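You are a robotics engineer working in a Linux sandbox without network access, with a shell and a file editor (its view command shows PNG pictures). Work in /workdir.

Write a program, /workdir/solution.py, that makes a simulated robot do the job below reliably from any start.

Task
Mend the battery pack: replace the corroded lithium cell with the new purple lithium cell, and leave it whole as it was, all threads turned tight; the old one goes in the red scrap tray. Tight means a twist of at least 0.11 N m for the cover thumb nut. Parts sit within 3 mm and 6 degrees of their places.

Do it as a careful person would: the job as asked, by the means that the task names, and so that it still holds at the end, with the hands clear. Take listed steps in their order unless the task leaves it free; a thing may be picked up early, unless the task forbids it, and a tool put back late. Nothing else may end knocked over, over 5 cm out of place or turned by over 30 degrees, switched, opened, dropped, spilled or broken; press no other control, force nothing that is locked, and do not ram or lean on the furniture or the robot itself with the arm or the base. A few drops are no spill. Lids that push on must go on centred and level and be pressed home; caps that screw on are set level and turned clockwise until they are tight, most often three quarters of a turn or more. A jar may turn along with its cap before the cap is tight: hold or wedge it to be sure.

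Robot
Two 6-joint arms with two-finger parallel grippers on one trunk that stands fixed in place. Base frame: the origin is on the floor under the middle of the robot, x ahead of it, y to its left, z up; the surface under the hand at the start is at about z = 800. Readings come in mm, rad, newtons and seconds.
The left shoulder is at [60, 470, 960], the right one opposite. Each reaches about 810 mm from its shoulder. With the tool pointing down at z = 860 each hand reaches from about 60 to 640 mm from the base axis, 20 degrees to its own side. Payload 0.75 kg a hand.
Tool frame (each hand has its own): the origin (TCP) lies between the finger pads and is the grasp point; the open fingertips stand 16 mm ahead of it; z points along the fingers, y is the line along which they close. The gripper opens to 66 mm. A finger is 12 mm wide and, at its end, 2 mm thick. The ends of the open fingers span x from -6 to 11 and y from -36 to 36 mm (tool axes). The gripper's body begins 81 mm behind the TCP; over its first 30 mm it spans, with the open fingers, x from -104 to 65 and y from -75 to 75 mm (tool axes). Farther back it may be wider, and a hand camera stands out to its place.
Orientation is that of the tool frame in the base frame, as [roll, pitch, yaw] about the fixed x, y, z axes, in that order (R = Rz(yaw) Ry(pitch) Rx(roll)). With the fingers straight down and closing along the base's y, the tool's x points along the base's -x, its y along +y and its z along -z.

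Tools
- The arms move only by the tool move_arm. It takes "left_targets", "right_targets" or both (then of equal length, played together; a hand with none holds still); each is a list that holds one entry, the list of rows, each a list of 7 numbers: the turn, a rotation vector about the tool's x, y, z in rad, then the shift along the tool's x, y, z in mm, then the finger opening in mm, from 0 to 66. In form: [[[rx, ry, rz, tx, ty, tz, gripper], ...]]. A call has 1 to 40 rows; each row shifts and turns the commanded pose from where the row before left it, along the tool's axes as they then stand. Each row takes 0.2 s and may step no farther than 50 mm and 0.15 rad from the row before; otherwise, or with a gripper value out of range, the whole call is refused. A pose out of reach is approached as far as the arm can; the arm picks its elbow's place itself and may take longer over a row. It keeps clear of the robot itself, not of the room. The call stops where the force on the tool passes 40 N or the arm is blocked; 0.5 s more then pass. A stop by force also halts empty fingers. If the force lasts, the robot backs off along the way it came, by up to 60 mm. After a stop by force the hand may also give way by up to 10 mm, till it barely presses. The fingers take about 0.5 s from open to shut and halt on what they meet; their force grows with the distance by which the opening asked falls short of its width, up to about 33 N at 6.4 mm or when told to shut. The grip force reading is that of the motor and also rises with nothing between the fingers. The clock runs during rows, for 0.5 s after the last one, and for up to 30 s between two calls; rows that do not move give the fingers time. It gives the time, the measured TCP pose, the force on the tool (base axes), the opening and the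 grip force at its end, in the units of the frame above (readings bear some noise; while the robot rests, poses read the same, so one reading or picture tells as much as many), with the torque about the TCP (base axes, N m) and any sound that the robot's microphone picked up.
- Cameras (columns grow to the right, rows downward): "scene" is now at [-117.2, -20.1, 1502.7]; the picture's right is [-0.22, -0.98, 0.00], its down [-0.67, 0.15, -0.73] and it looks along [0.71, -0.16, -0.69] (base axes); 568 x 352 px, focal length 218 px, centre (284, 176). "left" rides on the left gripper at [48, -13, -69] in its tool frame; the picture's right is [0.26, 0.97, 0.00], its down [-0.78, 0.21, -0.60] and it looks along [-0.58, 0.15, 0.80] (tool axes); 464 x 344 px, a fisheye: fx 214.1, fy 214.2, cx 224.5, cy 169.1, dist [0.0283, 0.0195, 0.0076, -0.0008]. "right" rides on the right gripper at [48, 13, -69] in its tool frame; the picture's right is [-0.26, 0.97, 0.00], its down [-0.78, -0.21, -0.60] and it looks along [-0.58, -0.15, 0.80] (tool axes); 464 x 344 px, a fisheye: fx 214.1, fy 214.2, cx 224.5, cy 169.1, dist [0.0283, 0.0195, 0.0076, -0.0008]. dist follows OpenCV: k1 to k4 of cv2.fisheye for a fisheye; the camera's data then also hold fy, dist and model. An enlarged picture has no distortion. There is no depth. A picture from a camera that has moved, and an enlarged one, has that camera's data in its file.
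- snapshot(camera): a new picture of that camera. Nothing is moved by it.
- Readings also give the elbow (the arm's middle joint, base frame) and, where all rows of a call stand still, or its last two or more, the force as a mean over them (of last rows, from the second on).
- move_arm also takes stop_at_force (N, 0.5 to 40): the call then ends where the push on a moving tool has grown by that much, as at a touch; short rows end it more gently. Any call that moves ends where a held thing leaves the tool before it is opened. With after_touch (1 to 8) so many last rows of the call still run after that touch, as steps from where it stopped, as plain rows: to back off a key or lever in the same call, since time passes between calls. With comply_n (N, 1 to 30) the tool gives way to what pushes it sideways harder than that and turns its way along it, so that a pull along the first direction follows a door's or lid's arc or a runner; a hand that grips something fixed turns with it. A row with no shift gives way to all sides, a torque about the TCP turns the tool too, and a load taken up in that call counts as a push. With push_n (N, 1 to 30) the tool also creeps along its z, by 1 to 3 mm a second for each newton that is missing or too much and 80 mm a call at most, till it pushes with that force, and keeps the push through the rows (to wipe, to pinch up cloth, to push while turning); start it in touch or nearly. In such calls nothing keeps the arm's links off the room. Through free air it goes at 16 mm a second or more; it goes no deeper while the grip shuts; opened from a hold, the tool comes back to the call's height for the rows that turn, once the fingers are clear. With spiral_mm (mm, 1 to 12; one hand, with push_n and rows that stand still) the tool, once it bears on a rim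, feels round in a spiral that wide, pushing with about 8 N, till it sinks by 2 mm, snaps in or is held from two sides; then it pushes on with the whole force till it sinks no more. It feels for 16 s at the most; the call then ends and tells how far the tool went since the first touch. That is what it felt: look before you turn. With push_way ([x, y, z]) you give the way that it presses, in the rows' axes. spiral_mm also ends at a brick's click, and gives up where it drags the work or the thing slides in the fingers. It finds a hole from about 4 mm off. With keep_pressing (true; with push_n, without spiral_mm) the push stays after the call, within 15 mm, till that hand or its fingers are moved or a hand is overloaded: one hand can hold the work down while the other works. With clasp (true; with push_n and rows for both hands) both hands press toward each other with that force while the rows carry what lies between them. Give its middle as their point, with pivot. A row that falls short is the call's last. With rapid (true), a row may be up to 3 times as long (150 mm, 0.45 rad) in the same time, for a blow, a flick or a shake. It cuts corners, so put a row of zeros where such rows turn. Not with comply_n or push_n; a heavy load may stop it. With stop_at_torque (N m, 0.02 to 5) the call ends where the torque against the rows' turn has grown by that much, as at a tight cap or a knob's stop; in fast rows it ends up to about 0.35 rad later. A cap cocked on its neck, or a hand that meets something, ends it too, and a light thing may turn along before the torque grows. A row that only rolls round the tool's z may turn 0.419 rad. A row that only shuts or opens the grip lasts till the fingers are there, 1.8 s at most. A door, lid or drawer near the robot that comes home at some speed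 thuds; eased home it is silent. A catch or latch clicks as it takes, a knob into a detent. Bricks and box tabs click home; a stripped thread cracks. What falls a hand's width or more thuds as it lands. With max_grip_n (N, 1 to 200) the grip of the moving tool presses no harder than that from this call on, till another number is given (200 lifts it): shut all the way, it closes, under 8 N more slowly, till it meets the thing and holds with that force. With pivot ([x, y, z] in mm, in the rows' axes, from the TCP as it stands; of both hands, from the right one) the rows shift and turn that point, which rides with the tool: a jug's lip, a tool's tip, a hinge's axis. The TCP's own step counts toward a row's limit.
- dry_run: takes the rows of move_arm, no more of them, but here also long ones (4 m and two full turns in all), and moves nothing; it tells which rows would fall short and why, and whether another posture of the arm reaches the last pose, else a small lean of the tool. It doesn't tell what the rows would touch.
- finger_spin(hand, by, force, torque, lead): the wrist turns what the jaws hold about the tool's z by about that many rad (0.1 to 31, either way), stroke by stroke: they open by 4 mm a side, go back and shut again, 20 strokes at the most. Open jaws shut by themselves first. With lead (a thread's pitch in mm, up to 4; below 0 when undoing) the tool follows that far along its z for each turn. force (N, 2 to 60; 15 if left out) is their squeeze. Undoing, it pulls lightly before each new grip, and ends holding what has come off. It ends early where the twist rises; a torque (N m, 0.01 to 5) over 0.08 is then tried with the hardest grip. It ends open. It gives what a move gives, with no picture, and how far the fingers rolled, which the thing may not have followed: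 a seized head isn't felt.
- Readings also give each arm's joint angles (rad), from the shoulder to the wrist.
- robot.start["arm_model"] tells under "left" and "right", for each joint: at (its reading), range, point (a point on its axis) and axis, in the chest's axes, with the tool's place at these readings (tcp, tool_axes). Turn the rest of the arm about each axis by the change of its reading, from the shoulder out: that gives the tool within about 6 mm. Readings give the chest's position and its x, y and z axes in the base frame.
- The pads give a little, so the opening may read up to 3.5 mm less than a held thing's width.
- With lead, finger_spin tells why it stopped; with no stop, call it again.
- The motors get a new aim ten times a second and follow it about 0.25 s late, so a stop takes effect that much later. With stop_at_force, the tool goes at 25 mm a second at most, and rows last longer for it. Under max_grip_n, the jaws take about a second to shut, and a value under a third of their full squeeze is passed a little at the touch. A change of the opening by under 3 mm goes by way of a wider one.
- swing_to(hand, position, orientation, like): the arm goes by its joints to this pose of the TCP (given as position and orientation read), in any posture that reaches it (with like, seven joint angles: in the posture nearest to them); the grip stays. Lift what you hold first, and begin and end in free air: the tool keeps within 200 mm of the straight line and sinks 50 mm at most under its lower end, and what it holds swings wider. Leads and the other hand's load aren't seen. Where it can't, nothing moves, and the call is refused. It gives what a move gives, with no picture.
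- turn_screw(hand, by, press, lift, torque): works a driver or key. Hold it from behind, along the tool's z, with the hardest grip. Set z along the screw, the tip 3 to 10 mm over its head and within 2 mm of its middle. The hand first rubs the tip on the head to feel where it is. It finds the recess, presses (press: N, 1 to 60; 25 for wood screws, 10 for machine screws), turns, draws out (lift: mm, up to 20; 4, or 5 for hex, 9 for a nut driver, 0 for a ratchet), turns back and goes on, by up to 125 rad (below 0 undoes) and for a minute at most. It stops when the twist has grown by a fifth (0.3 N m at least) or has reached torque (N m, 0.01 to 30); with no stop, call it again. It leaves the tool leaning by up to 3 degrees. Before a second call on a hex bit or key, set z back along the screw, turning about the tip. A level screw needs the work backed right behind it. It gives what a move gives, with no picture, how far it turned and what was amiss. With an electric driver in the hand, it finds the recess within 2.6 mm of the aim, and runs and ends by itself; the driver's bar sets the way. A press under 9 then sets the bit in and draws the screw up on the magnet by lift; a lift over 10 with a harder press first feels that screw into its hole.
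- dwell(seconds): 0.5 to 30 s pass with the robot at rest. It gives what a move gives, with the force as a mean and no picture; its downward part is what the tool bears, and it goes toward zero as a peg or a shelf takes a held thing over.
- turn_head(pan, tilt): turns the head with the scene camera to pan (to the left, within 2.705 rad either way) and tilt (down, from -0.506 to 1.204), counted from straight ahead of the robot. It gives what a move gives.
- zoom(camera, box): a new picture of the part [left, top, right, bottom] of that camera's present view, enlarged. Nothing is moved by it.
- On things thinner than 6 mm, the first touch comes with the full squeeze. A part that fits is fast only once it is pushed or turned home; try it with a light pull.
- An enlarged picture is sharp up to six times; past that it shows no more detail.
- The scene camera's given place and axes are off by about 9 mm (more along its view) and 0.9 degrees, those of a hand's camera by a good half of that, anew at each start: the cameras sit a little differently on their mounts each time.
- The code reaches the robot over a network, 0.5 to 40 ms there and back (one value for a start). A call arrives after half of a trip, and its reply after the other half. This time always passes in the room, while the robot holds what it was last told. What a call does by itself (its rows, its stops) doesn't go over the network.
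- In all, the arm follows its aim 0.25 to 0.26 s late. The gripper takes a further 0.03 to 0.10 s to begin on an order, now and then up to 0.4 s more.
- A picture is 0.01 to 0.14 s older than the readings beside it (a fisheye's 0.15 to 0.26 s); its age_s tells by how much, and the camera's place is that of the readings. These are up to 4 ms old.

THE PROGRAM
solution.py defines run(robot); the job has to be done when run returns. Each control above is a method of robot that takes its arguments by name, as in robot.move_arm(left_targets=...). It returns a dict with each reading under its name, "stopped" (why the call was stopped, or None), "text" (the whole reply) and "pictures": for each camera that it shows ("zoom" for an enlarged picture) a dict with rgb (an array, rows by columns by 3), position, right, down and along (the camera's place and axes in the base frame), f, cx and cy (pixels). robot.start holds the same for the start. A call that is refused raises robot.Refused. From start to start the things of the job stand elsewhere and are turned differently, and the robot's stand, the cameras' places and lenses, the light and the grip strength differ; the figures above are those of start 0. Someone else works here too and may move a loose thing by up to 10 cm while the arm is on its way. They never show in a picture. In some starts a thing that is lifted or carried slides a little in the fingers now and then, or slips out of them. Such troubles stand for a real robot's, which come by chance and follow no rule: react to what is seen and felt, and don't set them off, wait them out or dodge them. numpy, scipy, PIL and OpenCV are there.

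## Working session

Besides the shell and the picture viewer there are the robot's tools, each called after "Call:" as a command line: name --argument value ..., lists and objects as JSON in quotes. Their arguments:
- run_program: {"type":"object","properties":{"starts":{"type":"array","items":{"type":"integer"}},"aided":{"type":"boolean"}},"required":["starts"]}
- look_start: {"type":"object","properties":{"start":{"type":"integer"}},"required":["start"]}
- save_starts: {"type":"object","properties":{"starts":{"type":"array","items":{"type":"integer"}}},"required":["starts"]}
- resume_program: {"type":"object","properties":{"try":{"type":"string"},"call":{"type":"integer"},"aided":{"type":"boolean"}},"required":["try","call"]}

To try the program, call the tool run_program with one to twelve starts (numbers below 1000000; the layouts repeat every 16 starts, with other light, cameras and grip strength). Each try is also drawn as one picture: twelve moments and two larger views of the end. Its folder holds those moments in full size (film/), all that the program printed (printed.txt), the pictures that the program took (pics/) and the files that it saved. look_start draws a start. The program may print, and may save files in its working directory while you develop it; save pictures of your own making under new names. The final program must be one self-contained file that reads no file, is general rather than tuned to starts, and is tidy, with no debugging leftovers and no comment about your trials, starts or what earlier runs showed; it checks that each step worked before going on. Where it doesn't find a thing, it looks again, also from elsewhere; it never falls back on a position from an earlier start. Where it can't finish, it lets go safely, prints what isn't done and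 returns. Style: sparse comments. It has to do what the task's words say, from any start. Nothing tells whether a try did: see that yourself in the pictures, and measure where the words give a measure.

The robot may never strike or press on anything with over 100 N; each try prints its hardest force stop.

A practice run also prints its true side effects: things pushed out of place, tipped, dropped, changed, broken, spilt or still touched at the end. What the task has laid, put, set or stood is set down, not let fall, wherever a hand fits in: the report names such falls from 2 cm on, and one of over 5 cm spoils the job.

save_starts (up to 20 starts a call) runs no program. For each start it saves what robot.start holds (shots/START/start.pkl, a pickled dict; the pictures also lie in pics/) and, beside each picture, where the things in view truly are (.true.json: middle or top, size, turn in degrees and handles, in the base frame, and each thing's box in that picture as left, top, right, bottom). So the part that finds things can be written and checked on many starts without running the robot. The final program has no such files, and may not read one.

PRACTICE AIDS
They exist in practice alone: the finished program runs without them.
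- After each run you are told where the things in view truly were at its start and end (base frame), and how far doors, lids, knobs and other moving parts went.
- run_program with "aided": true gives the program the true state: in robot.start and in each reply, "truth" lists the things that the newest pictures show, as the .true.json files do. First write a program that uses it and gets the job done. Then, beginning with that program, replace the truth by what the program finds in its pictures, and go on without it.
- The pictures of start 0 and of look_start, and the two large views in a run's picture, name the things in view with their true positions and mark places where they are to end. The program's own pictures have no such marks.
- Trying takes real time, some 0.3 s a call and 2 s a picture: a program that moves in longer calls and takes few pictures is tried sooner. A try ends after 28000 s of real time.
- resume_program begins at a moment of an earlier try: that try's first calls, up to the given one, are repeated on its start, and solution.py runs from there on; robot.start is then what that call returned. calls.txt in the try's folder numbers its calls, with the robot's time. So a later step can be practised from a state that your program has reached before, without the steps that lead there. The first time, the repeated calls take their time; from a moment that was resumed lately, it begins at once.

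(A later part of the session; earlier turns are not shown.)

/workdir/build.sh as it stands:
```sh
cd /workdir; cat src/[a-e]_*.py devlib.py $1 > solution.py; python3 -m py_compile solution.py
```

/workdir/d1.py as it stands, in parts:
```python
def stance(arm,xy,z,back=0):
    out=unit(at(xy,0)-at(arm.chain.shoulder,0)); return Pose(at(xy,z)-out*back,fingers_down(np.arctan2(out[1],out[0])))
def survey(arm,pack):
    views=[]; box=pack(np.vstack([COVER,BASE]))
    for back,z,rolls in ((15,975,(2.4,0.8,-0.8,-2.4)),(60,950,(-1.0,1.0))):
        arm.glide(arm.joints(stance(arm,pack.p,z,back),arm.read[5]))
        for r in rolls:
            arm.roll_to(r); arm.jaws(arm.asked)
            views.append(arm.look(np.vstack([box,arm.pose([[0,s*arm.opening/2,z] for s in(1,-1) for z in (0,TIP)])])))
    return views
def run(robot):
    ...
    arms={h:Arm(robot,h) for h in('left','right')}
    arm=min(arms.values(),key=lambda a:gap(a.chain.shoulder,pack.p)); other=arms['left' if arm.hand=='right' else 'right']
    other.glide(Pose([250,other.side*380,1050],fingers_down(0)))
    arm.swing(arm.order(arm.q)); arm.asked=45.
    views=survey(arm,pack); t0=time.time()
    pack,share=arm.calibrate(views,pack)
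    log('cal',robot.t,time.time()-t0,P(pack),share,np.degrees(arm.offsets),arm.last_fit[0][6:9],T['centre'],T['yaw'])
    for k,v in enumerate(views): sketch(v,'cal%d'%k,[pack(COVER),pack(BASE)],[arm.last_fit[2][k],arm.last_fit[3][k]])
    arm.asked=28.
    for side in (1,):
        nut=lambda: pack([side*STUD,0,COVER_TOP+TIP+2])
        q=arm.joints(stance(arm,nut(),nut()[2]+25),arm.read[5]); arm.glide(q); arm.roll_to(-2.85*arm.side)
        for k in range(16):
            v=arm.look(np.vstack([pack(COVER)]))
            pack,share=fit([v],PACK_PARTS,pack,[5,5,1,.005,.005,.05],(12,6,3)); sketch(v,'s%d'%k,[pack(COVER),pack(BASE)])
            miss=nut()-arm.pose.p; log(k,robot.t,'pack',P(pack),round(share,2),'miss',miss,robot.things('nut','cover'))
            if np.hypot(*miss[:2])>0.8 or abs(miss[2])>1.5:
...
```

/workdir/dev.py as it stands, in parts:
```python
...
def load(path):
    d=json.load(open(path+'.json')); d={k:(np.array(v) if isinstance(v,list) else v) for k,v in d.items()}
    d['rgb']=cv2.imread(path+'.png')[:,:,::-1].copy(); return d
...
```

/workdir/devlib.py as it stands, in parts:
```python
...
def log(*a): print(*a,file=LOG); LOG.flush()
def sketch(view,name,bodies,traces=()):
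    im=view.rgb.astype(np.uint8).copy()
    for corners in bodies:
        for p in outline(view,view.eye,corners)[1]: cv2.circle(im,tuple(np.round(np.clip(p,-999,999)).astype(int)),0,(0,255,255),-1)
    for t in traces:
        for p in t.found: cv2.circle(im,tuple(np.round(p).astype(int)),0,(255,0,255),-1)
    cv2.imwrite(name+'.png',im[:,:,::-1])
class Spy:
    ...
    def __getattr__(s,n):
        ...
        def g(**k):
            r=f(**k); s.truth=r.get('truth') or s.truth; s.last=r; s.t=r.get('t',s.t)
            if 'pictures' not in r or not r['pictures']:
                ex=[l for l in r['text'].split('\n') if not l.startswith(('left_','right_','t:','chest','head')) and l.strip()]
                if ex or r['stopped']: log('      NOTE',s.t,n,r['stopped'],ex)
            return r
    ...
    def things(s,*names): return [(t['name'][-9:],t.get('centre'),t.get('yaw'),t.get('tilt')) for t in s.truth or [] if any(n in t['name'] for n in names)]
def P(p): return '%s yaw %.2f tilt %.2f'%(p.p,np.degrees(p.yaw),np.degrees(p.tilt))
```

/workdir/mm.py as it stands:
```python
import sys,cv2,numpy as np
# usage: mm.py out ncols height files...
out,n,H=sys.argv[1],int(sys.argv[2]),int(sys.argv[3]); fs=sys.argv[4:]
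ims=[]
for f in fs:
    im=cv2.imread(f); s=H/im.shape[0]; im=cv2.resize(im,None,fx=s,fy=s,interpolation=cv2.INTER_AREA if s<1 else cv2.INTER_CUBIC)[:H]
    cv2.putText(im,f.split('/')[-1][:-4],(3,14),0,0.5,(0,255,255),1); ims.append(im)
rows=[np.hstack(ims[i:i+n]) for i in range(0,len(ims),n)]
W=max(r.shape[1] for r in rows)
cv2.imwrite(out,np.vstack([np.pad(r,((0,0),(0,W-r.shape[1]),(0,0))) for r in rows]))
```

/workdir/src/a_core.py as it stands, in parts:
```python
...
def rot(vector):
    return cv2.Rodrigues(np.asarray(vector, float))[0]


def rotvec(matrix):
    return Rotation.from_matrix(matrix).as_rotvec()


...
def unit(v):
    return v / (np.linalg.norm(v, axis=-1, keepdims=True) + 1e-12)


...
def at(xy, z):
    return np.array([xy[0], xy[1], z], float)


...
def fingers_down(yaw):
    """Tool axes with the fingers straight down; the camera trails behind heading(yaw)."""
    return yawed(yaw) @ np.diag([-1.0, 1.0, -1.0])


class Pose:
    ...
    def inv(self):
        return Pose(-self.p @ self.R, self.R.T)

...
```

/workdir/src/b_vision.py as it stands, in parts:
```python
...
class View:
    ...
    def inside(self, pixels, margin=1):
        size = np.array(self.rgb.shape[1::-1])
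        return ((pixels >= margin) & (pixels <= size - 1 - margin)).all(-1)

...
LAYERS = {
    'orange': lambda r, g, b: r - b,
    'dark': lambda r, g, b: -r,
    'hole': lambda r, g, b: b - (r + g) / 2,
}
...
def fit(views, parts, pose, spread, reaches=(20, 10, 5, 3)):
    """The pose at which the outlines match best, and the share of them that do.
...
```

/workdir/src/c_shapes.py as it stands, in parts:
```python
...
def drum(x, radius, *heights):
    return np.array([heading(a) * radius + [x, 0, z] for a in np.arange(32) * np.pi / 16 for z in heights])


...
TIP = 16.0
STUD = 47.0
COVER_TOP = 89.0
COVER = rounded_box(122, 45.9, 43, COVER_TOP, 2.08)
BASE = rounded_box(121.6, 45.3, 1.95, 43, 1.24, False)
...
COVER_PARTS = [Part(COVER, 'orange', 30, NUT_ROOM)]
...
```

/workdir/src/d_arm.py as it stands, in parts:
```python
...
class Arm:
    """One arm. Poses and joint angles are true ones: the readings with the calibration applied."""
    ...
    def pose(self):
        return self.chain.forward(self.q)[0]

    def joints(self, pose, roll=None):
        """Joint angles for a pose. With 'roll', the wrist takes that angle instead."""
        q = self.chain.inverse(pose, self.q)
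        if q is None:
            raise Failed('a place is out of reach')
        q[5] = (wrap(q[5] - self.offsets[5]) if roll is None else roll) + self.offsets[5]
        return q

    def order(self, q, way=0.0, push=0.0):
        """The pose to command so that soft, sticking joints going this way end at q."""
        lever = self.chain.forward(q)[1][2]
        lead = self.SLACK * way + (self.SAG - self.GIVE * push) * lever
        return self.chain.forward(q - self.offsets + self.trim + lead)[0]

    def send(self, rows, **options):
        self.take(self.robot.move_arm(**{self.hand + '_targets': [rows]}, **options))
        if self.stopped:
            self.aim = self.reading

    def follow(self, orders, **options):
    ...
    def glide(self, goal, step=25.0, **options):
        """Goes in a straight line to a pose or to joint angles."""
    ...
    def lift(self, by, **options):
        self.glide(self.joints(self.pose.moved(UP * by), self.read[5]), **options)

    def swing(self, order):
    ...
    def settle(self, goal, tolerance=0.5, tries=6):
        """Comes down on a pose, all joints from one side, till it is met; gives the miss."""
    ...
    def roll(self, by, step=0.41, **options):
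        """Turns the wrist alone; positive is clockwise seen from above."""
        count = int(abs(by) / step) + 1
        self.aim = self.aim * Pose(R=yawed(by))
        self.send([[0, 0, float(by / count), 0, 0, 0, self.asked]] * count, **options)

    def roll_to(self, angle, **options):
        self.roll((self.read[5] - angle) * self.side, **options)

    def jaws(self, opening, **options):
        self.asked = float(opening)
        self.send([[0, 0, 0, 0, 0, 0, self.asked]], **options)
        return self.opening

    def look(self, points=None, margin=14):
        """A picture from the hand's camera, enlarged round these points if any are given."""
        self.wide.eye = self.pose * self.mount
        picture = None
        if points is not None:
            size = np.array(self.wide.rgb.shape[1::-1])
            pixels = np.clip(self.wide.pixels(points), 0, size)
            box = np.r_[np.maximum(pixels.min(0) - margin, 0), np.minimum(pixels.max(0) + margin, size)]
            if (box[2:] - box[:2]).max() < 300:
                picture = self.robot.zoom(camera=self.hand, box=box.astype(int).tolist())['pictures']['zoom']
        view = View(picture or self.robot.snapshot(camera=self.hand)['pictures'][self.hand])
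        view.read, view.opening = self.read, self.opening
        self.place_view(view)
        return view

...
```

View /workdir/pics/a.png

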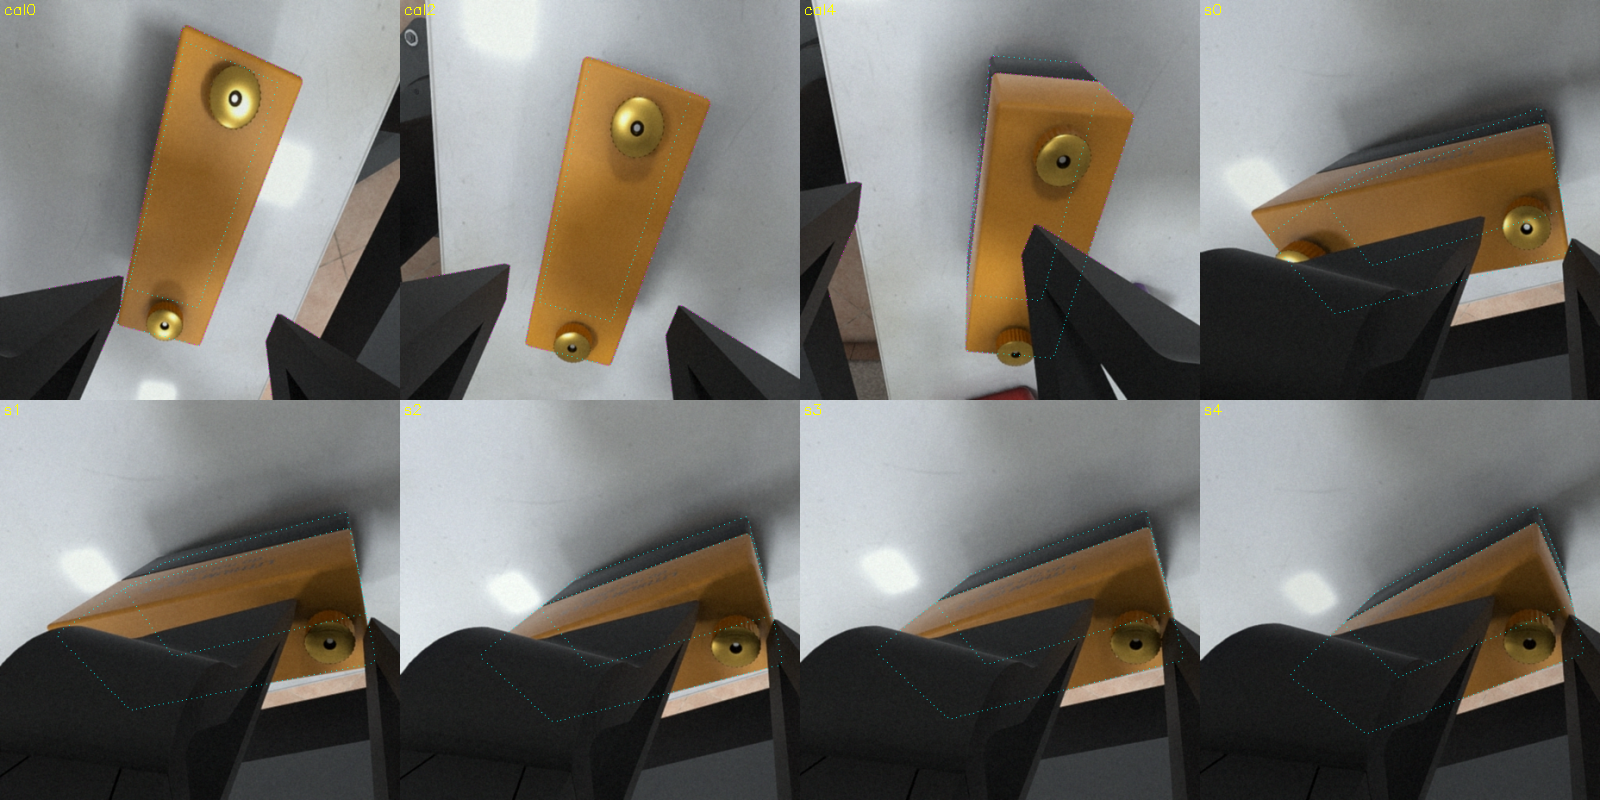

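```bash
cd /workdir && python3 - <<'EOF'
s=open('src/d_arm.py').read()
s=s.replace('''        self.send([[0, 0, float(by / count), 0, 0, 0, self.asked]] * count, **options)
''','''        self.send([[0, 0, float(by / count), 0, 0, 0, self.asked]] * count + self.pause(3), **options)

    def pause(self, count):
        return [[0, 0, 0, 0, 0, 0, self.asked]] * count
''')
s=s.replace('''        self.send([[0, 0, 0, 0, 0, 0, self.asked]], **options)''','''        self.send(self.pause(1), **options)''')
s=s.replace('''        self.wide.eye = self.pose * self.mount
''','''        for _ in range(4):
            before = self.read
            self.send(self.pause(1))
            if np.abs(self.read - before).max() < 0.004:
                break
        self.wide.eye = self.pose * self.mount
''')
open('src/d_arm.py','w').write(s)
s=open('devlib.py').read()
s=s.replace("and l.strip()]","and l.strip() and 'joints allow' not in l]")
open('devlib.py','w').write(s)
s=open('d1.py').read()
s=s.replace("arm.roll_to(r); arm.jaws(arm.asked)","arm.roll_to(r)")
s=s[:s.index("    arm.asked=28.")]+'''
    spots=[pack([25,-70,0]),pack([-25,-70,0])]
    for side,spot in zip((1,-1),spots):
        arm.asked=28.
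        nut=lambda: pack([side*STUD,0,COVER_TOP+TIP+2])
        q=arm.joints(stance(arm,nut(),nut()[2]+25),arm.read[5]); arm.glide(q); arm.roll_to(-2.85*arm.side)
        for k in range(9):
            v=arm.look(pack(drum(side*STUD,30,COVER_TOP,100)))
            pack,share=fit([v],COVER_PARTS,pack,[5,5,.05,.0005,.0005,.1],(20,10,5,3)); sketch(v,'s%d_%d'%(side,k),[pack(COVER),pack(BASE),pack(drum(side*STUD,9,COVER_TOP+k*.68,100+k*.68))])
            miss=nut()-arm.pose.p; log(k,robot.t,'pack',P(pack),round(share,2),'miss',miss,robot.things('nut','cover'))
            if np.hypot(*miss[:2])>0.8 or abs(miss[2])>1.5:
                log('   settle',arm.settle(arm.joints(stance(arm,nut(),nut()[2]),-2.85*arm.side)),arm.trim*1000,robot.t)
            arm.follow([arm.order(arm.q)]); p0=arm.pose.p
            op=arm.jaws(0); arm.roll_to(2.85*arm.side); log('   op',op,arm.opening,arm.pose.p-p0,arm.read[5])
            if k<8: arm.jaws(28); arm.roll_to(-2.85*arm.side)
        arm.lift(25); v=arm.look(pack(drum(side*STUD,30,COVER_TOP,110))); log(arm.opening,robot.things('nut','cover'))
        arm.glide(arm.joints(stance(arm,spot,935),arm.read[5])); arm.roll_to(0); arm.glide(arm.joints(stance(arm,spot,818),0)); log('down',arm.pose.p); arm.jaws(30); arm.lift(130)
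    c=pack([0,0,0]); yaw=pack.yaw
    grasp=lambda z,c=c: min((arm.joints(Pose(at(c,z),fingers_down(yaw+a))) for a in (0,np.pi)),key=lambda q:abs(q[5]))
    arm.asked=66.; arm.glide(grasp(950)); v=arm.look(pack(COVER)); pack,share=fit([v],COVER_PARTS,pack,[5,5,.05,.0005,.0005,.1]); c=pack.p; yaw=pack.yaw; log('cover',P(pack),share)
    arm.glide(grasp(930,c)); log(arm.settle(grasp(880,c))); log(arm.jaws(0)); arm.lift(75,step=8); arm.look(); log(robot.things('nut','cover','case'))
    spot=c+[0,150,0]; arm.glide(grasp(955,spot)); arm.glide(grasp(836,spot),step=15); arm.jaws(66); arm.lift(130); data=[]
    for back,z,rolls in ((15,975,(2.4,0.8,-0.8,-2.4)),(60,930,(-1.0,0,1.0)),(0,925,(-2.4,-0.8,0.8,2.4))):
        arm.glide(arm.joints(stance(arm,pack.p,z,back),arm.read[5]))
        for r in rolls:
            arm.roll_to(r); data.append(arm.look(pack(np.vstack([COVER,BASE])),4))
    log(robot.truth)
    pickle.dump(([{k:(x if k not in('eye','tool') else (x.p,x.R)) for k,x in v.__dict__.items() if k!='layers'} for v in data],(pack.p,pack.R),robot.truth),open('inside.pkl','wb'))
'''
open('d1.py','w').write(s)
EOF
sh build.sh d1.py
```

```text
(no output)
```

Call:
run_program --starts '[12]' --aided true

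```text
start 12: the program ran to its end; ended at 333 s after 264 calls; force stops 0; side effects: none; picture: runs/015_start12/film.png
truly, at the start (base frame, mm): battery case middle [322.0, 161.0, 849.0], turned -95.0 degrees; purple lithium cell middle [413.0, 71.0, 832.0], turned 27.0 degrees; orange battery cover middle [322.0, 161.0, 865.0], turned -95.0 degrees; cover thumb nut middle [326.0, 208.0, 894.0], turned -95.0 degrees; cover thumb nut middle [318.0, 114.0, 894.0], turned -95.0 degrees; red scrap tray top [319.0, -94.0, 804.0], turned 25.0 degrees; red scrap tray middle [319.0, -94.0, 812.0], turned 25.0 degrees; purple spare board middle [495.0, 295.0, 804.0], turned -113.0 degrees; silver rechargeable cell middle [540.0, 330.0, 807.0], turned 169.0 degrees; blue rechargeable cell middle [570.0, 330.0, 807.0], turned 174.0 degrees; parts scale tare button middle [524.0, 75.0, 819.0], slid to -0.0 (shut 0.0, open 2.0); pliers middle [581.0, 229.0, 807.0], turned 2.0 degrees; green rechargeable cell middle [600.0, 330.0, 807.0], turned 180.0 degrees; circuit board with a cold joint middle [550.0, 470.0, 806.0], turned -84.0 degrees; flux pen middle [604.0, 387.0, 807.0], turned -97.0 degrees; steel parts dish middle [570.0, -100.0, 821.0], turned -90.0 degrees
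truly, at the end (base frame, mm): battery case middle [319.0, 162.0, 849.0], turned -78.0 degrees; purple lithium cell middle [413.0, 71.0, 832.0], turned 27.0 degrees; blue contact board middle [319.0, 161.0, 878.0], turned -77.0 degrees; orange battery cover middle [317.0, 313.0, 823.0], turned -78.0 degrees; cover thumb nut middle [253.0, 193.0, 805.0], turned 149.0 degrees; cover thumb nut middle [247.0, 142.0, 805.0], turned 139.0 degrees; corroded lithium cell middle [319.0, 161.0, 838.0], turned -78.0 degrees; red scrap tray top [319.0, -94.0, 804.0], turned 25.0 degrees; purple spare board middle [495.0, 295.0, 804.0], turned -113.0 degrees; red scrap tray middle [319.0, -94.0, 812.0], turned 25.0 degrees; pliers middle [581.0, 229.0, 807.0], turned 2.0 degrees; silver rechargeable cell middle [540.0, 330.0, 807.0], turned 169.0 degrees; parts scale middle [610.0, 130.0, 809.0], turned -90.0 degrees; blue rechargeable cell middle [570.0, 330.0, 807.0], turned 174.0 degrees; green rechargeable cell middle [600.0, 330.0, 807.0], turned 180.0 degrees; steel parts dish middle [570.0, -100.0, 821.0], turned -90.0 degrees
truly, parts that move: parts scale tare button slides from 0 (shut) to 2 (open) mm: -0 at the start, -0 to -0 on the way, -0 at the end
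```

```bash
cd /workdir && sed "s/'thumb nut', //g; s/'ery cover', //g" runs/015_start12/log.txt | cut -c1-200 ; ls runs/015_start12/pics | tail -3
```

```text
cal 24.0 1.6344192028045654 [312.68 155.73 799.36] yaw -96.07 tilt 0.00 0.8270230141054195 [-0.17 -0.38  0.62  2.6   0.71 -0.65] [ 3.99  2.49 -7.69] [322.0, 161.0, 849.0] -95.0
0 30.4 pack [312.56 155.73 799.32] yaw -96.03 tilt 0.01 0.97 miss [  0.    -0.88 -23.52] [([322.0, 161.0, 865.0], -95.0, 0), ([326.0, 208.0, 894.0], -95.0, 0), ([318.0, 114.0, 894.0], -95.0, 0)]
   settle [ 0.18 -0.42 -0.18] [ 0.72  1.33 -1.7  -1.06  5.61  2.44] 33.5
   op 16.5 15.9 [-1.71 -0.49  0.82] 2.8410099255738777
1 44.6 pack [309.12 154.03 799.27] yaw -93.98 tilt 0.03 1.0 miss [-0.7  -3.05 -0.82] [([319.0, 159.0, 865.0], -93.0, 0), ([321.0, 206.0, 894.0], -93.0, 0), ([316.0, 112.0, 895.0], -139.0, 0)]
   settle [ 0.13  0.13 -0.28] [ 1.2   0.11  1.13 -3.08  1.64  2.92] 46.2
   op 16.5 16.5 [-0.6 -0.2  0.7] 2.8445372595692247
2 57.3 pack [307.52 153.52 799.24] yaw -93.45 tilt 0.04 0.98 miss [-0.85 -0.73 -0.68] [([317.0, 159.0, 865.0], -93.0, 0), ([319.0, 206.0, 894.0], -93.0, 0), ([315.0, 112.0, 896.0], -175.0, 0)]
   settle [0.28 0.08 0.24] [-0.73  0.53 -0.31  0.18  3.41 -2.14] 58.9
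   op 16.7 16.7 [0.4  0.99 0.49] 2.8442497362627566
3 70.0 pack [307.39 153.72 799.21] yaw -93.39 tilt 0.04 0.93 miss [ 0.27 -0.67 -0.29] [([317.0, 159.0, 865.0], -93.0, 0), ([319.0, 205.0, 894.0], -93.0, 0), ([315.0, 112.0, 896.0], 150.0, 0)]
   op 16.5 16.5 [-0.31  0.27  0.73] 2.844278102206508
4 81.1 pack [305.89 153.85 799.19] yaw -92.70 tilt 0.05 0.81 miss [-0.65 -0.95 -1.22] [([316.0, 159.0, 865.0], -92.0, 0), ([317.0, 206.0, 894.0], -92.0, 0), ([314.0, 112.0, 897.0], 117.0, 0)]
   settle [0.09 0.42 0.04] [-0.8  -2.45  4.26 -1.16 -1.63 -1.05] 82.7
   op 15.7 15.7 [0.21 0.5  0.19] 2.840513997413853
5 93.8 pack [306.31 154.06 799.19] yaw -92.62 tilt 0.05 0.9 miss [ 0.15 -0.82 -0.37] [([316.0, 159.0, 865.0], -92.0, 0), ([317.0, 206.0, 894.0], -92.0, 0), ([314.0, 112.0, 898.0], 83.0, 0)]
   settle [-0.32  0.25 -0.07] [ 0.52 -1.55  1.41 -0.58  2.    0.61] 96.9
   op 16.2 15.7 [-2.29 -1.47  0.72] 2.8445917667116594
6 108.3 pack [302.21 153.09 799.15] yaw -90.21 tilt 0.06 0.98 miss [-2.38 -0.75 -0.41] [([312.0, 158.0, 865.0], -89.0, 0), ([311.0, 205.0, 894.0], -89.0, 0), ([312.0, 111.0, 898.0], 43.0, 0)]
   settle [ 0.25 -0.38  0.04] [-0.03  0.59 -2.09  0.73  4.9   2.41] 109.9
   op 16.7 16.5 [-0.41  0.08  0.52] 2.8440044465464585
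7 121.0 pack [300.93 153.04 799.11] yaw -90.12 tilt 0.07 0.88 miss [-0.57 -0.98 -0.82] [([311.0, 158.0, 865.0], -89.0, 0), ([310.0, 205.0, 894.0], -89.0, 0), ([312.0, 111.0, 899.0], 9.0, 0)]
   settle [ 0.06 -0.33  0.07] [ 1.02 -0.54  0.74 -1.96  1.49  1.88] 127.1
   op 16.7 16.7 [ 0.31 -0.2   0.19] 2.8421569647731753
8 138.7 pack [299.8  153.07 799.11] yaw -90.14 tilt 0.07 0.96 miss [-0.93 -1.08 -0.11] [([310.0, 158.0, 865.0], -89.0, 0), ([309.0, 205.0, 894.0], -89.0, 0), ([310.0, 111.0, 899.0], -24.0, 0)]
   settle [ 0.1  -0.32  0.18] [ 0.64  0.06 -0.66 -1.1   4.33  2.02] 146.4
   op 15.9 15.7 [-0.5  -0.47  0.28] 2.849605925943906
15.7 [([309.0, 158.0, 865.0], -90.0, 0), ([309.0, 205.0, 894.0], -90.0, 0), ([308.0, 112.0, 925.0], -53.0, 0)]
down [237.34 138.45 817.52]
0 165.8 pack [305.58 152.39 799.19] yaw -84.56 tilt 0.05 0.99 miss [  0.74  -1.21 -25.01] [([316.0, 157.0, 865.0], -84.0, 0), ([310.0, 204.0, 894.0], -84.0, 0), ([247.0, 142.0, 805.0], 139.0, 0)]
   settle [0.19 0.19 0.12] [ 0.63 -0.13 -0.8  -2.46  4.7   4.88] 167.4
   op 16.7 16.5 [-1.13  0.49  0.42] 2.8475351316897797
1 178.9 pack [305.01 152.93 799.2 ] yaw -83.54 tilt 0.06 0.99 miss [-0.83  0.27 -0.35] [([315.0, 157.0, 865.0], -83.0, 0), ([309.0, 204.0, 895.0], -119.0, 0), ([247.0, 142.0, 805.0], 139.0, 0)]
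   settle [ 0.21 -0.4   0.56] [-0.12 -1.43 -0.94 -0.36  3.3   3.43] 180.4
   op 16.7 16.7 [0.39 1.06 0.61] 2.85050151033817
2 191.5 pack [305.26 153.62 799.22] yaw -83.92 tilt 0.06 1.0 miss [ 0.65 -0.24 -0.3 ] [([315.0, 158.0, 865.0], -83.0, 0), ([309.0, 205.0, 896.0], -152.0, 0), ([247.0, 142.0, 805.0], 139.0, 0)]
   op 16.2 15.9 [0.59 0.94 0.62] 2.848188783064861
3 202.6 pack [306.16 154.47 799.25] yaw -82.68 tilt 0.06 1.0 miss [ 0.27 -0.75 -1.39] [([316.0, 159.0, 865.0], -82.0, 0), ([310.0, 206.0, 896.0], 179.0, 0), ([247.0, 142.0, 805.0], 139.0, 0)]
   settle [-0.34  0.   -0.69] [ 0.36 -1.83  1.99 -0.05 -0.59  4.71] 204.3
   op 15.9 15.7 [-0.19  0.02  0.28] 2.8419828413358807
4 215.6 pack [306.34 154.63 799.26] yaw -82.59 tilt 0.06 0.99 miss [ 0.32  0.28 -0.67] [([316.0, 159.0, 865.0], -82.0, 0), ([309.0, 206.0, 897.0], 140.0, 0), ([247.0, 142.0, 805.0], 139.0, 0)]
   op 16.5 16.5 [0.19 0.   0.68] 2.848090816614962
5 226.8 pack [306.09 154.65 799.3 ] yaw -82.63 tilt 0.06 1.0 miss [-0.02  1.   -1.54] [([316.0, 159.0, 865.0], -82.0, 0), ([309.0, 206.0, 898.0], 103.0, 0), ([247.0, 142.0, 805.0], 139.0, 0)]
   settle [-0.09  0.25  0.26] [ 0.75 -1.3   0.35 -1.34  3.19  1.96] 228.4
   op 16.7 16.7 [0.08 0.28 0.71] 2.8453509076125156
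6 239.4 pack [306.26 154.86 799.31] yaw -82.27 tilt 0.06 1.0 miss [ 0.57 -0.35 -0.31] [([316.0, 159.0, 865.0], -81.0, 0), ([309.0, 206.0, 898.0], 68.0, 0), ([247.0, 142.0, 805.0], 139.0, 0)]
   op 16.5 16.5 [-0.22  0.42  0.47] 2.8487941633077973
7 250.6 pack [307.   155.37 799.32] yaw -81.42 tilt 0.06 1.0 miss [ 0.74 -0.83 -0.79] [([317.0, 160.0, 865.0], -80.0, 0), ([309.0, 206.0, 899.0], 34.0, 0), ([247.0, 142.0, 805.0], 139.0, 0)]
   settle [ 0.07 -0.27 -0.21] [-0.82 -3.07  2.3  -0.54 -0.05  1.09] 253.7
   op 15.7 15.7 [-0.2   0.08  0.32] 2.8458558567864722
8 264.8 pack [307.02 155.55 799.33] yaw -81.17 tilt 0.06 1.0 miss [-0.15 -0.68 -0.47] [([317.0, 160.0, 865.0], -80.0, 0), ([309.0, 207.0, 899.0], 1.0, 0), ([247.0, 142.0, 805.0], 139.0, 0)]
   op 15.9 15.9 [-0.1   0.01  0.29] 2.8433839361851154
15.9 [([317.0, 161.0, 865.0], -79.0, 0), ([308.0, 208.0, 926.0], -39.0, 0), ([247.0, 142.0, 805.0], 139.0, 0)]
down [244.2  188.82 818.62]
cover [310.19 156.82 799.28] yaw -78.58 tilt 0.06 1.0
[ 0.09  0.18 -0.41]
45.1
[('tery case', [319.0, 162.0, 849.0], -78.0, 0), ([318.0, 163.0, 941.0], -78.0, 0), ([253.0, 193.0, 805.0], 149.0, 0), ([247.0, 142.0, 805.0], 139.0, 0)]
[{'name': 'battery case', 'centre': [319.0, 162.0, 849.0], 'size': [122.0, 46.0, 98.0], 'yaw': -78.0, 'tilt': 0, 'foot_top_z': [800.0, 898.0]}, {'name': 'purple lithium cell', 'centre': [413.0, 71.0, 
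297_zoom.png
300_zoom.json
300_zoom.png
```

```bash
cd /workdir && tail -1 runs/015_start12/log.txt | tr '{' '\n' | grep -iE "case|board|cell|cover" | grep -v rechar | cut -c1-200; F=$(ls runs/015_start12/pics/*.png | tail -11); python3 mm.py pics/a.png 4 464 $F
```

```text
'name': 'battery case', 'centre': [319.0, 162.0, 849.0], 'size': [122.0, 46.0, 98.0], 'yaw': -78.0, 'tilt': 0, 'foot_top_z': [800.0, 898.0]}, 
'name': 'purple lithium cell', 'centre': [413.0, 71.0, 832.0], 'size': [18.0, 18.0, 65.0], 'yaw': 27.0, 'tilt': 0, 'foot_top_z': [800.0, 865.0]}, 
'name': 'blue contact board', 'centre': [319.0, 161.0, 878.0], 'size': [108.0, 32.0, 14.0], 'yaw': -77.0, 'tilt': 0, 'foot_top_z': [871.0, 885.0]}, 
'name': 'orange battery cover', 'centre': [317.0, 313.0, 823.0], 'size': [122.0, 46.0, 47.0], 'yaw': -78.0, 'tilt': 0, 'foot_top_z': [800.0, 847.0]}, 
'name': 'cover thumb nut', 'centre': [253.0, 193.0, 805.0], 'size': [18.0, 18.0, 11.0], 'yaw': 149.0, 'tilt': 0, 'foot_top_z': [800.0, 811.0]}, 
'name': 'cover thumb nut', 'centre': [247.0, 142.0, 805.0], 'size': [18.0, 18.0, 11.0], 'yaw': 139.0, 'tilt': 0, 'foot_top_z': [800.0, 811.0]}, 
'name': 'purple spare board', 'centre': [495.0, 295.0, 804.0], 'size': [36.0, 22.0, 9.0], 'yaw': -113.0, 'tilt': 0, 'foot_top_z': [800.0, 809.0]}, 
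```

View /workdir/pics/a.png

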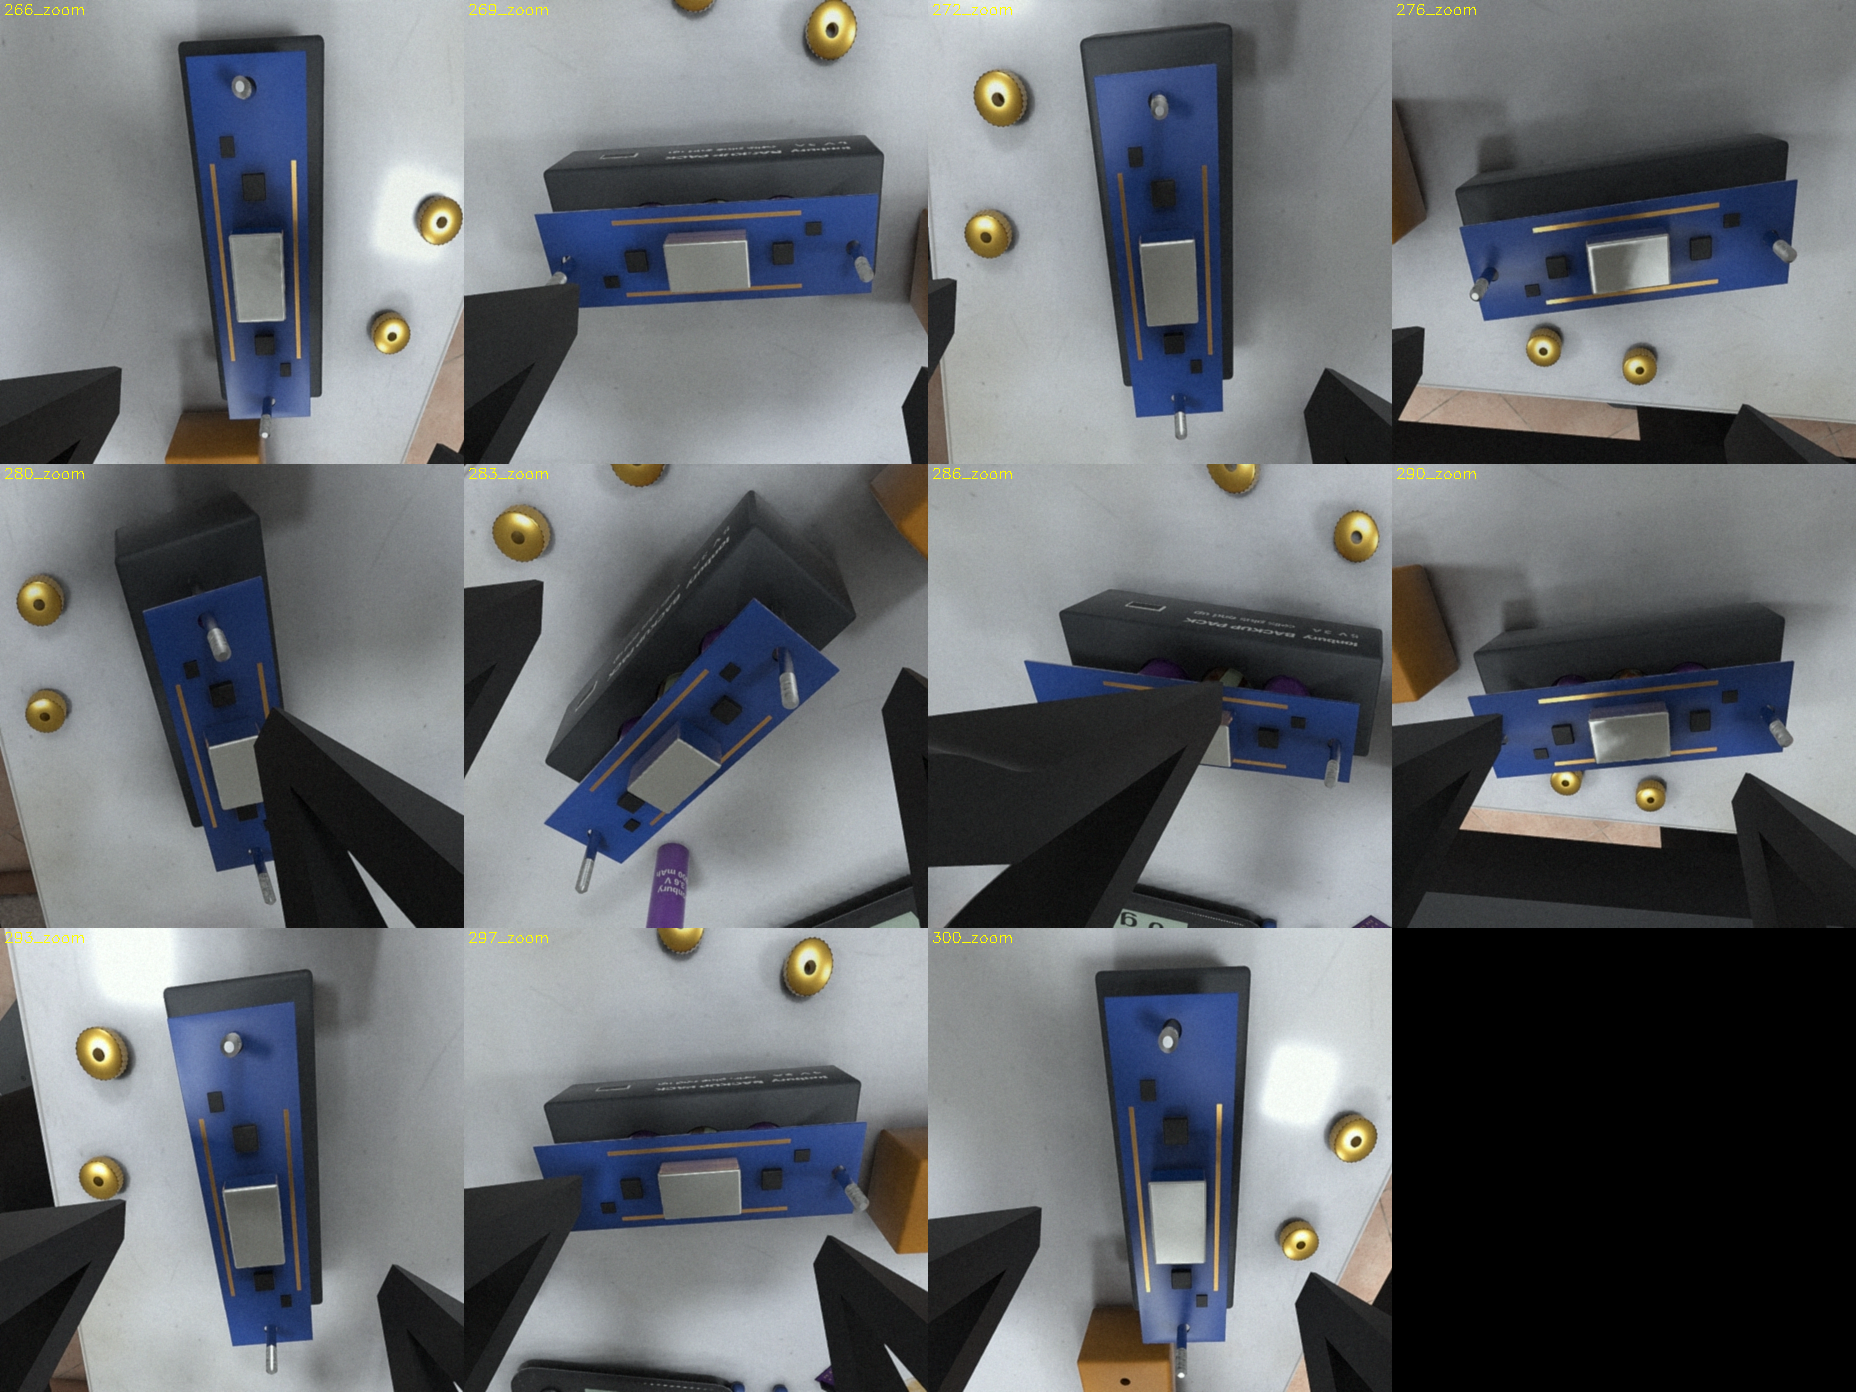

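```bash
cd /workdir && tail -2 runs/015_start12/calls.txt | cut -c1-200; cat > t.py <<'EOF'
import pickle,numpy as np
exec(open('src/a_core.py').read())
V,pack,_=pickle.load(open('runs/015_start12/inside.pkl','rb'))
v=V[0]; m=Pose(*v['tool']).inv()*Pose(*v['eye'])
print('MOUNT=Pose(%s,rot(%s))'%(m.p.tolist(),rotvec(m.R).tolist())); print('PACK=Pose(%s,rot(%s))'%(pack[0].tolist(),rotvec(pack[1]).tolist()))
EOF
python3 t.py > d2.py; cat >> d2.py <<'EOF'
LAYERS['blue']=lambda r,g,b:b-r
def stance(arm,xy,z,back=0):
    out=unit(at(xy,0)-at(arm.chain.shoulder,0)); return Pose(at(xy,z)-out*back,fingers_down(np.arctan2(out[1],out[0])))
def pk(data): return [{k:(x if k not in('eye','tool') else (x.p,x.R)) for k,x in v.__dict__.items() if k!='layers'} for v in data]
def run(robot):
    robot=Spy(robot); log(list(robot.start.keys()))
    r=robot.dwell(seconds=0.5); st=dict(robot.start); st.update(r); st['pictures']=robot.snapshot(camera='left')['pictures']; robot.start=st
    arm=Arm(robot,'left'); arm.offsets=np.radians([-0.17,-0.38,0.62,2.6,0.71,-0.65]); arm.mount=MOUNT; pack=PACK
    arm.swing(arm.order(arm.q)); c=pack.p; yaw=pack.yaw
    grasp=lambda z,c=c: min((arm.joints(Pose(at(c,z),fingers_down(yaw+a))) for a in (0,np.pi)),key=lambda q:abs(q[5]))
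    arm.asked=32.; arm.glide(grasp(930)); log(arm.settle(grasp(893))); held=[arm.look(pack(COVER))]; log(arm.jaws(0)); arm.lift(40,step=6); held.append(arm.look(arm.pose(COVER-[0,0,65]))); log(robot.things('board','case'))
    spot=c+[90,60,0]; arm.glide(grasp(935,spot)); arm.glide(grasp(818,spot),step=15); log(arm.pose.p); arm.jaws(40); arm.lift(130); arm.asked=66.; data=[]
    for back,z,rolls in ((15,975,(2.4,0.8,-0.8,-2.4)),(90,910,(-0.5,0,0.5)),(0,915,(-2.4,-0.8,0.8,2.4))):
        arm.glide(arm.joints(stance(arm,pack.p,max(z,925),back),arm.read[5]))
        for r in rolls:
            arm.roll_to(r); data.append(arm.look(pack(np.vstack([COVER,BASE])),4))
    log(robot.truth)
    pickle.dump((pk(data),(pack.p,pack.R),robot.truth,pk(held)),open('inside.pkl','wb'))
EOF
sh build.sh d2.py
```

```text
263 333.2 s move_arm
264 333.2 s zoom
```

Call:
resume_program --try "015_start12" --call 263 --aided true

```text
start 12: the program ran to its end; ended at 391 s after 58 calls; force stops 0; side effects: none; picture: runs/016_start12/film.png
truly, at the start (base frame, mm): battery case middle [322.0, 161.0, 849.0], turned -95.0 degrees; purple lithium cell middle [413.0, 71.0, 832.0], turned 27.0 degrees; orange battery cover middle [322.0, 161.0, 865.0], turned -95.0 degrees; cover thumb nut middle [326.0, 208.0, 894.0], turned -95.0 degrees; cover thumb nut middle [318.0, 114.0, 894.0], turned -95.0 degrees; red scrap tray top [319.0, -94.0, 804.0], turned 25.0 degrees; red scrap tray middle [319.0, -94.0, 812.0], turned 25.0 degrees; purple spare board middle [495.0, 295.0, 804.0], turned -113.0 degrees; silver rechargeable cell middle [540.0, 330.0, 807.0], turned 169.0 degrees; blue rechargeable cell middle [570.0, 330.0, 807.0], turned 174.0 degrees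; parts scale tare button middle [524.0, 75.0, 819.0], slid to -0.0 (shut 0.0, open 2.0); pliers middle [581.0, 229.0, 807.0], turned 2.0 degrees; green rechargeable cell middle [600.0, 330.0, 807.0], turned 180.0 degrees; circuit board with a cold joint middle [550.0, 470.0, 806.0], turned -84.0 degrees; flux pen middle [604.0, 387.0, 807.0], turned -97.0 degrees; steel parts dish middle [570.0, -100.0, 821.0], turned -90.0 degrees
truly, at the end (base frame, mm): battery case middle [319.0, 162.0, 849.0], turned -78.0 degrees; purple lithium cell middle [314.0, 185.0, 838.0], turned -79.0 degrees; purple lithium cell middle [413.0, 71.0, 832.0], turned 27.0 degrees; purple lithium cell middle [324.0, 138.0, 838.0], turned -78.0 degrees; blue contact board middle [409.0, 222.0, 807.0], turned -77.0 degrees; orange battery cover middle [317.0, 313.0, 823.0], turned -78.0 degrees; cover thumb nut middle [253.0, 193.0, 805.0], turned 149.0 degrees; cover thumb nut middle [247.0, 142.0, 805.0], turned 139.0 degrees; corroded lithium cell middle [319.0, 161.0, 838.0], turned -78.0 degrees; red scrap tray top [319.0, -94.0, 804.0], turned 25.0 degrees; parts scale tare button middle [524.0, 75.0, 819.0], slid to -0.0 (shut 0.0, open 2.0); purple spare board middle [495.0, 295.0, 804.0], turned -113.0 degrees; red scrap tray middle [319.0, -94.0, 812.0], turned 25.0 degrees; pliers middle [581.0, 229.0, 807.0], turned 2.0 degrees; silver rechargeable cell middle [540.0, 330.0, 807.0], turned 169.0 degrees; parts scale middle [610.0, 130.0, 809.0], turned -90.0 degrees
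truly, parts that move: parts scale tare button slides from 0 (shut) to 2 (open) mm: -0 at the start, -0 to -0 on the way, -0 at the end; top drawer unit drawer slides from 0 (shut) to 455 (open) mm: 0 at the start, 0 to 0 on the way, 0 at the end
```

```bash
cd /workdir && D=$(ls -d runs/016*); head -n -1 $D/log.txt | cut -c1-400; tail -1 $D/log.txt | tr '{' '\n' | grep -iE "case|board|cell|cover" | grep -v rechar | cut -c1-200; F=$(ls $D/pics/*zoom.png | tail -12); python3 mm.py pics/a.png 4 464 $F
```

```text
['stopped', 'text', 't', 'left_position', 'left_orientation', 'left_ft_force', 'left_mean force', 'left_wrist_torque', 'left_opening', 'left_grip_force', 'left_joint angles', 'left_elbow', 'right_position', 'right_orientation', 'right_ft_force', 'right_mean force', 'right_wrist_torque', 'right_opening', 'right_grip_force', 'right_joint angles', 'right_elbow', "left joints allow a turn about the to
[-0.11 -0.23  0.19]
14.9
[('tery case', [319.0, 162.0, 849.0], -78.0, 0), ('act board', [319.0, 162.0, 919.0], -77.0, 0), ('are board', [495.0, 295.0, 804.0], -113.0, 0)]
[400.66 217.16 821.18]
'name': 'battery case', 'centre': [319.0, 162.0, 849.0], 'size': [122.0, 46.0, 98.0], 'yaw': -78.0, 'tilt': 0, 'foot_top_z': [800.0, 898.0]}, 
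'name': 'purple lithium cell', 'centre': [314.0, 185.0, 838.0], 'size': [18.0, 18.0, 65.0], 'yaw': -79.0, 'tilt': 0, 'foot_top_z': [806.0, 871.0]}, 
'name': 'purple lithium cell', 'centre': [413.0, 71.0, 832.0], 'size': [18.0, 18.0, 65.0], 'yaw': 27.0, 'tilt': 0, 'foot_top_z': [800.0, 865.0]}, 
'name': 'purple lithium cell', 'centre': [324.0, 138.0, 838.0], 'size': [18.0, 18.0, 65.0], 'yaw': -78.0, 'tilt': 0, 'foot_top_z': [806.0, 871.0]}, 
'name': 'blue contact board', 'centre': [409.0, 222.0, 807.0], 'size': [108.0, 32.0, 14.0], 'yaw': -77.0, 'tilt': 0, 'foot_top_z': [800.0, 814.0]}, 
'name': 'orange battery cover', 'centre': [317.0, 313.0, 823.0], 'size': [122.0, 46.0, 47.0], 'yaw': -78.0, 'tilt': 0, 'foot_top_z': [800.0, 847.0]}, 
'name': 'cover thumb nut', 'centre': [253.0, 193.0, 805.0], 'size': [18.0, 18.0, 11.0], 'yaw': 149.0, 'tilt': 0, 'foot_top_z': [800.0, 811.0]}, 
'name': 'cover thumb nut', 'centre': [247.0, 142.0, 805.0], 'size': [18.0, 18.0, 11.0], 'yaw': 139.0, 'tilt': 0, 'foot_top_z': [800.0, 811.0]}, 
'name': 'corroded lithium cell', 'centre': [319.0, 161.0, 838.0], 'size': [18.0, 18.0, 65.0], 'yaw': -78.0, 'tilt': 0, 'foot_top_z': [806.0, 871.0]}, 
'name': 'purple spare board', 'centre': [495.0, 295.0, 804.0], 'size': [36.0, 22.0, 9.0], 'yaw': -113.0, 'tilt': 0, 'foot_top_z': [800.0, 809.0]}, 
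```

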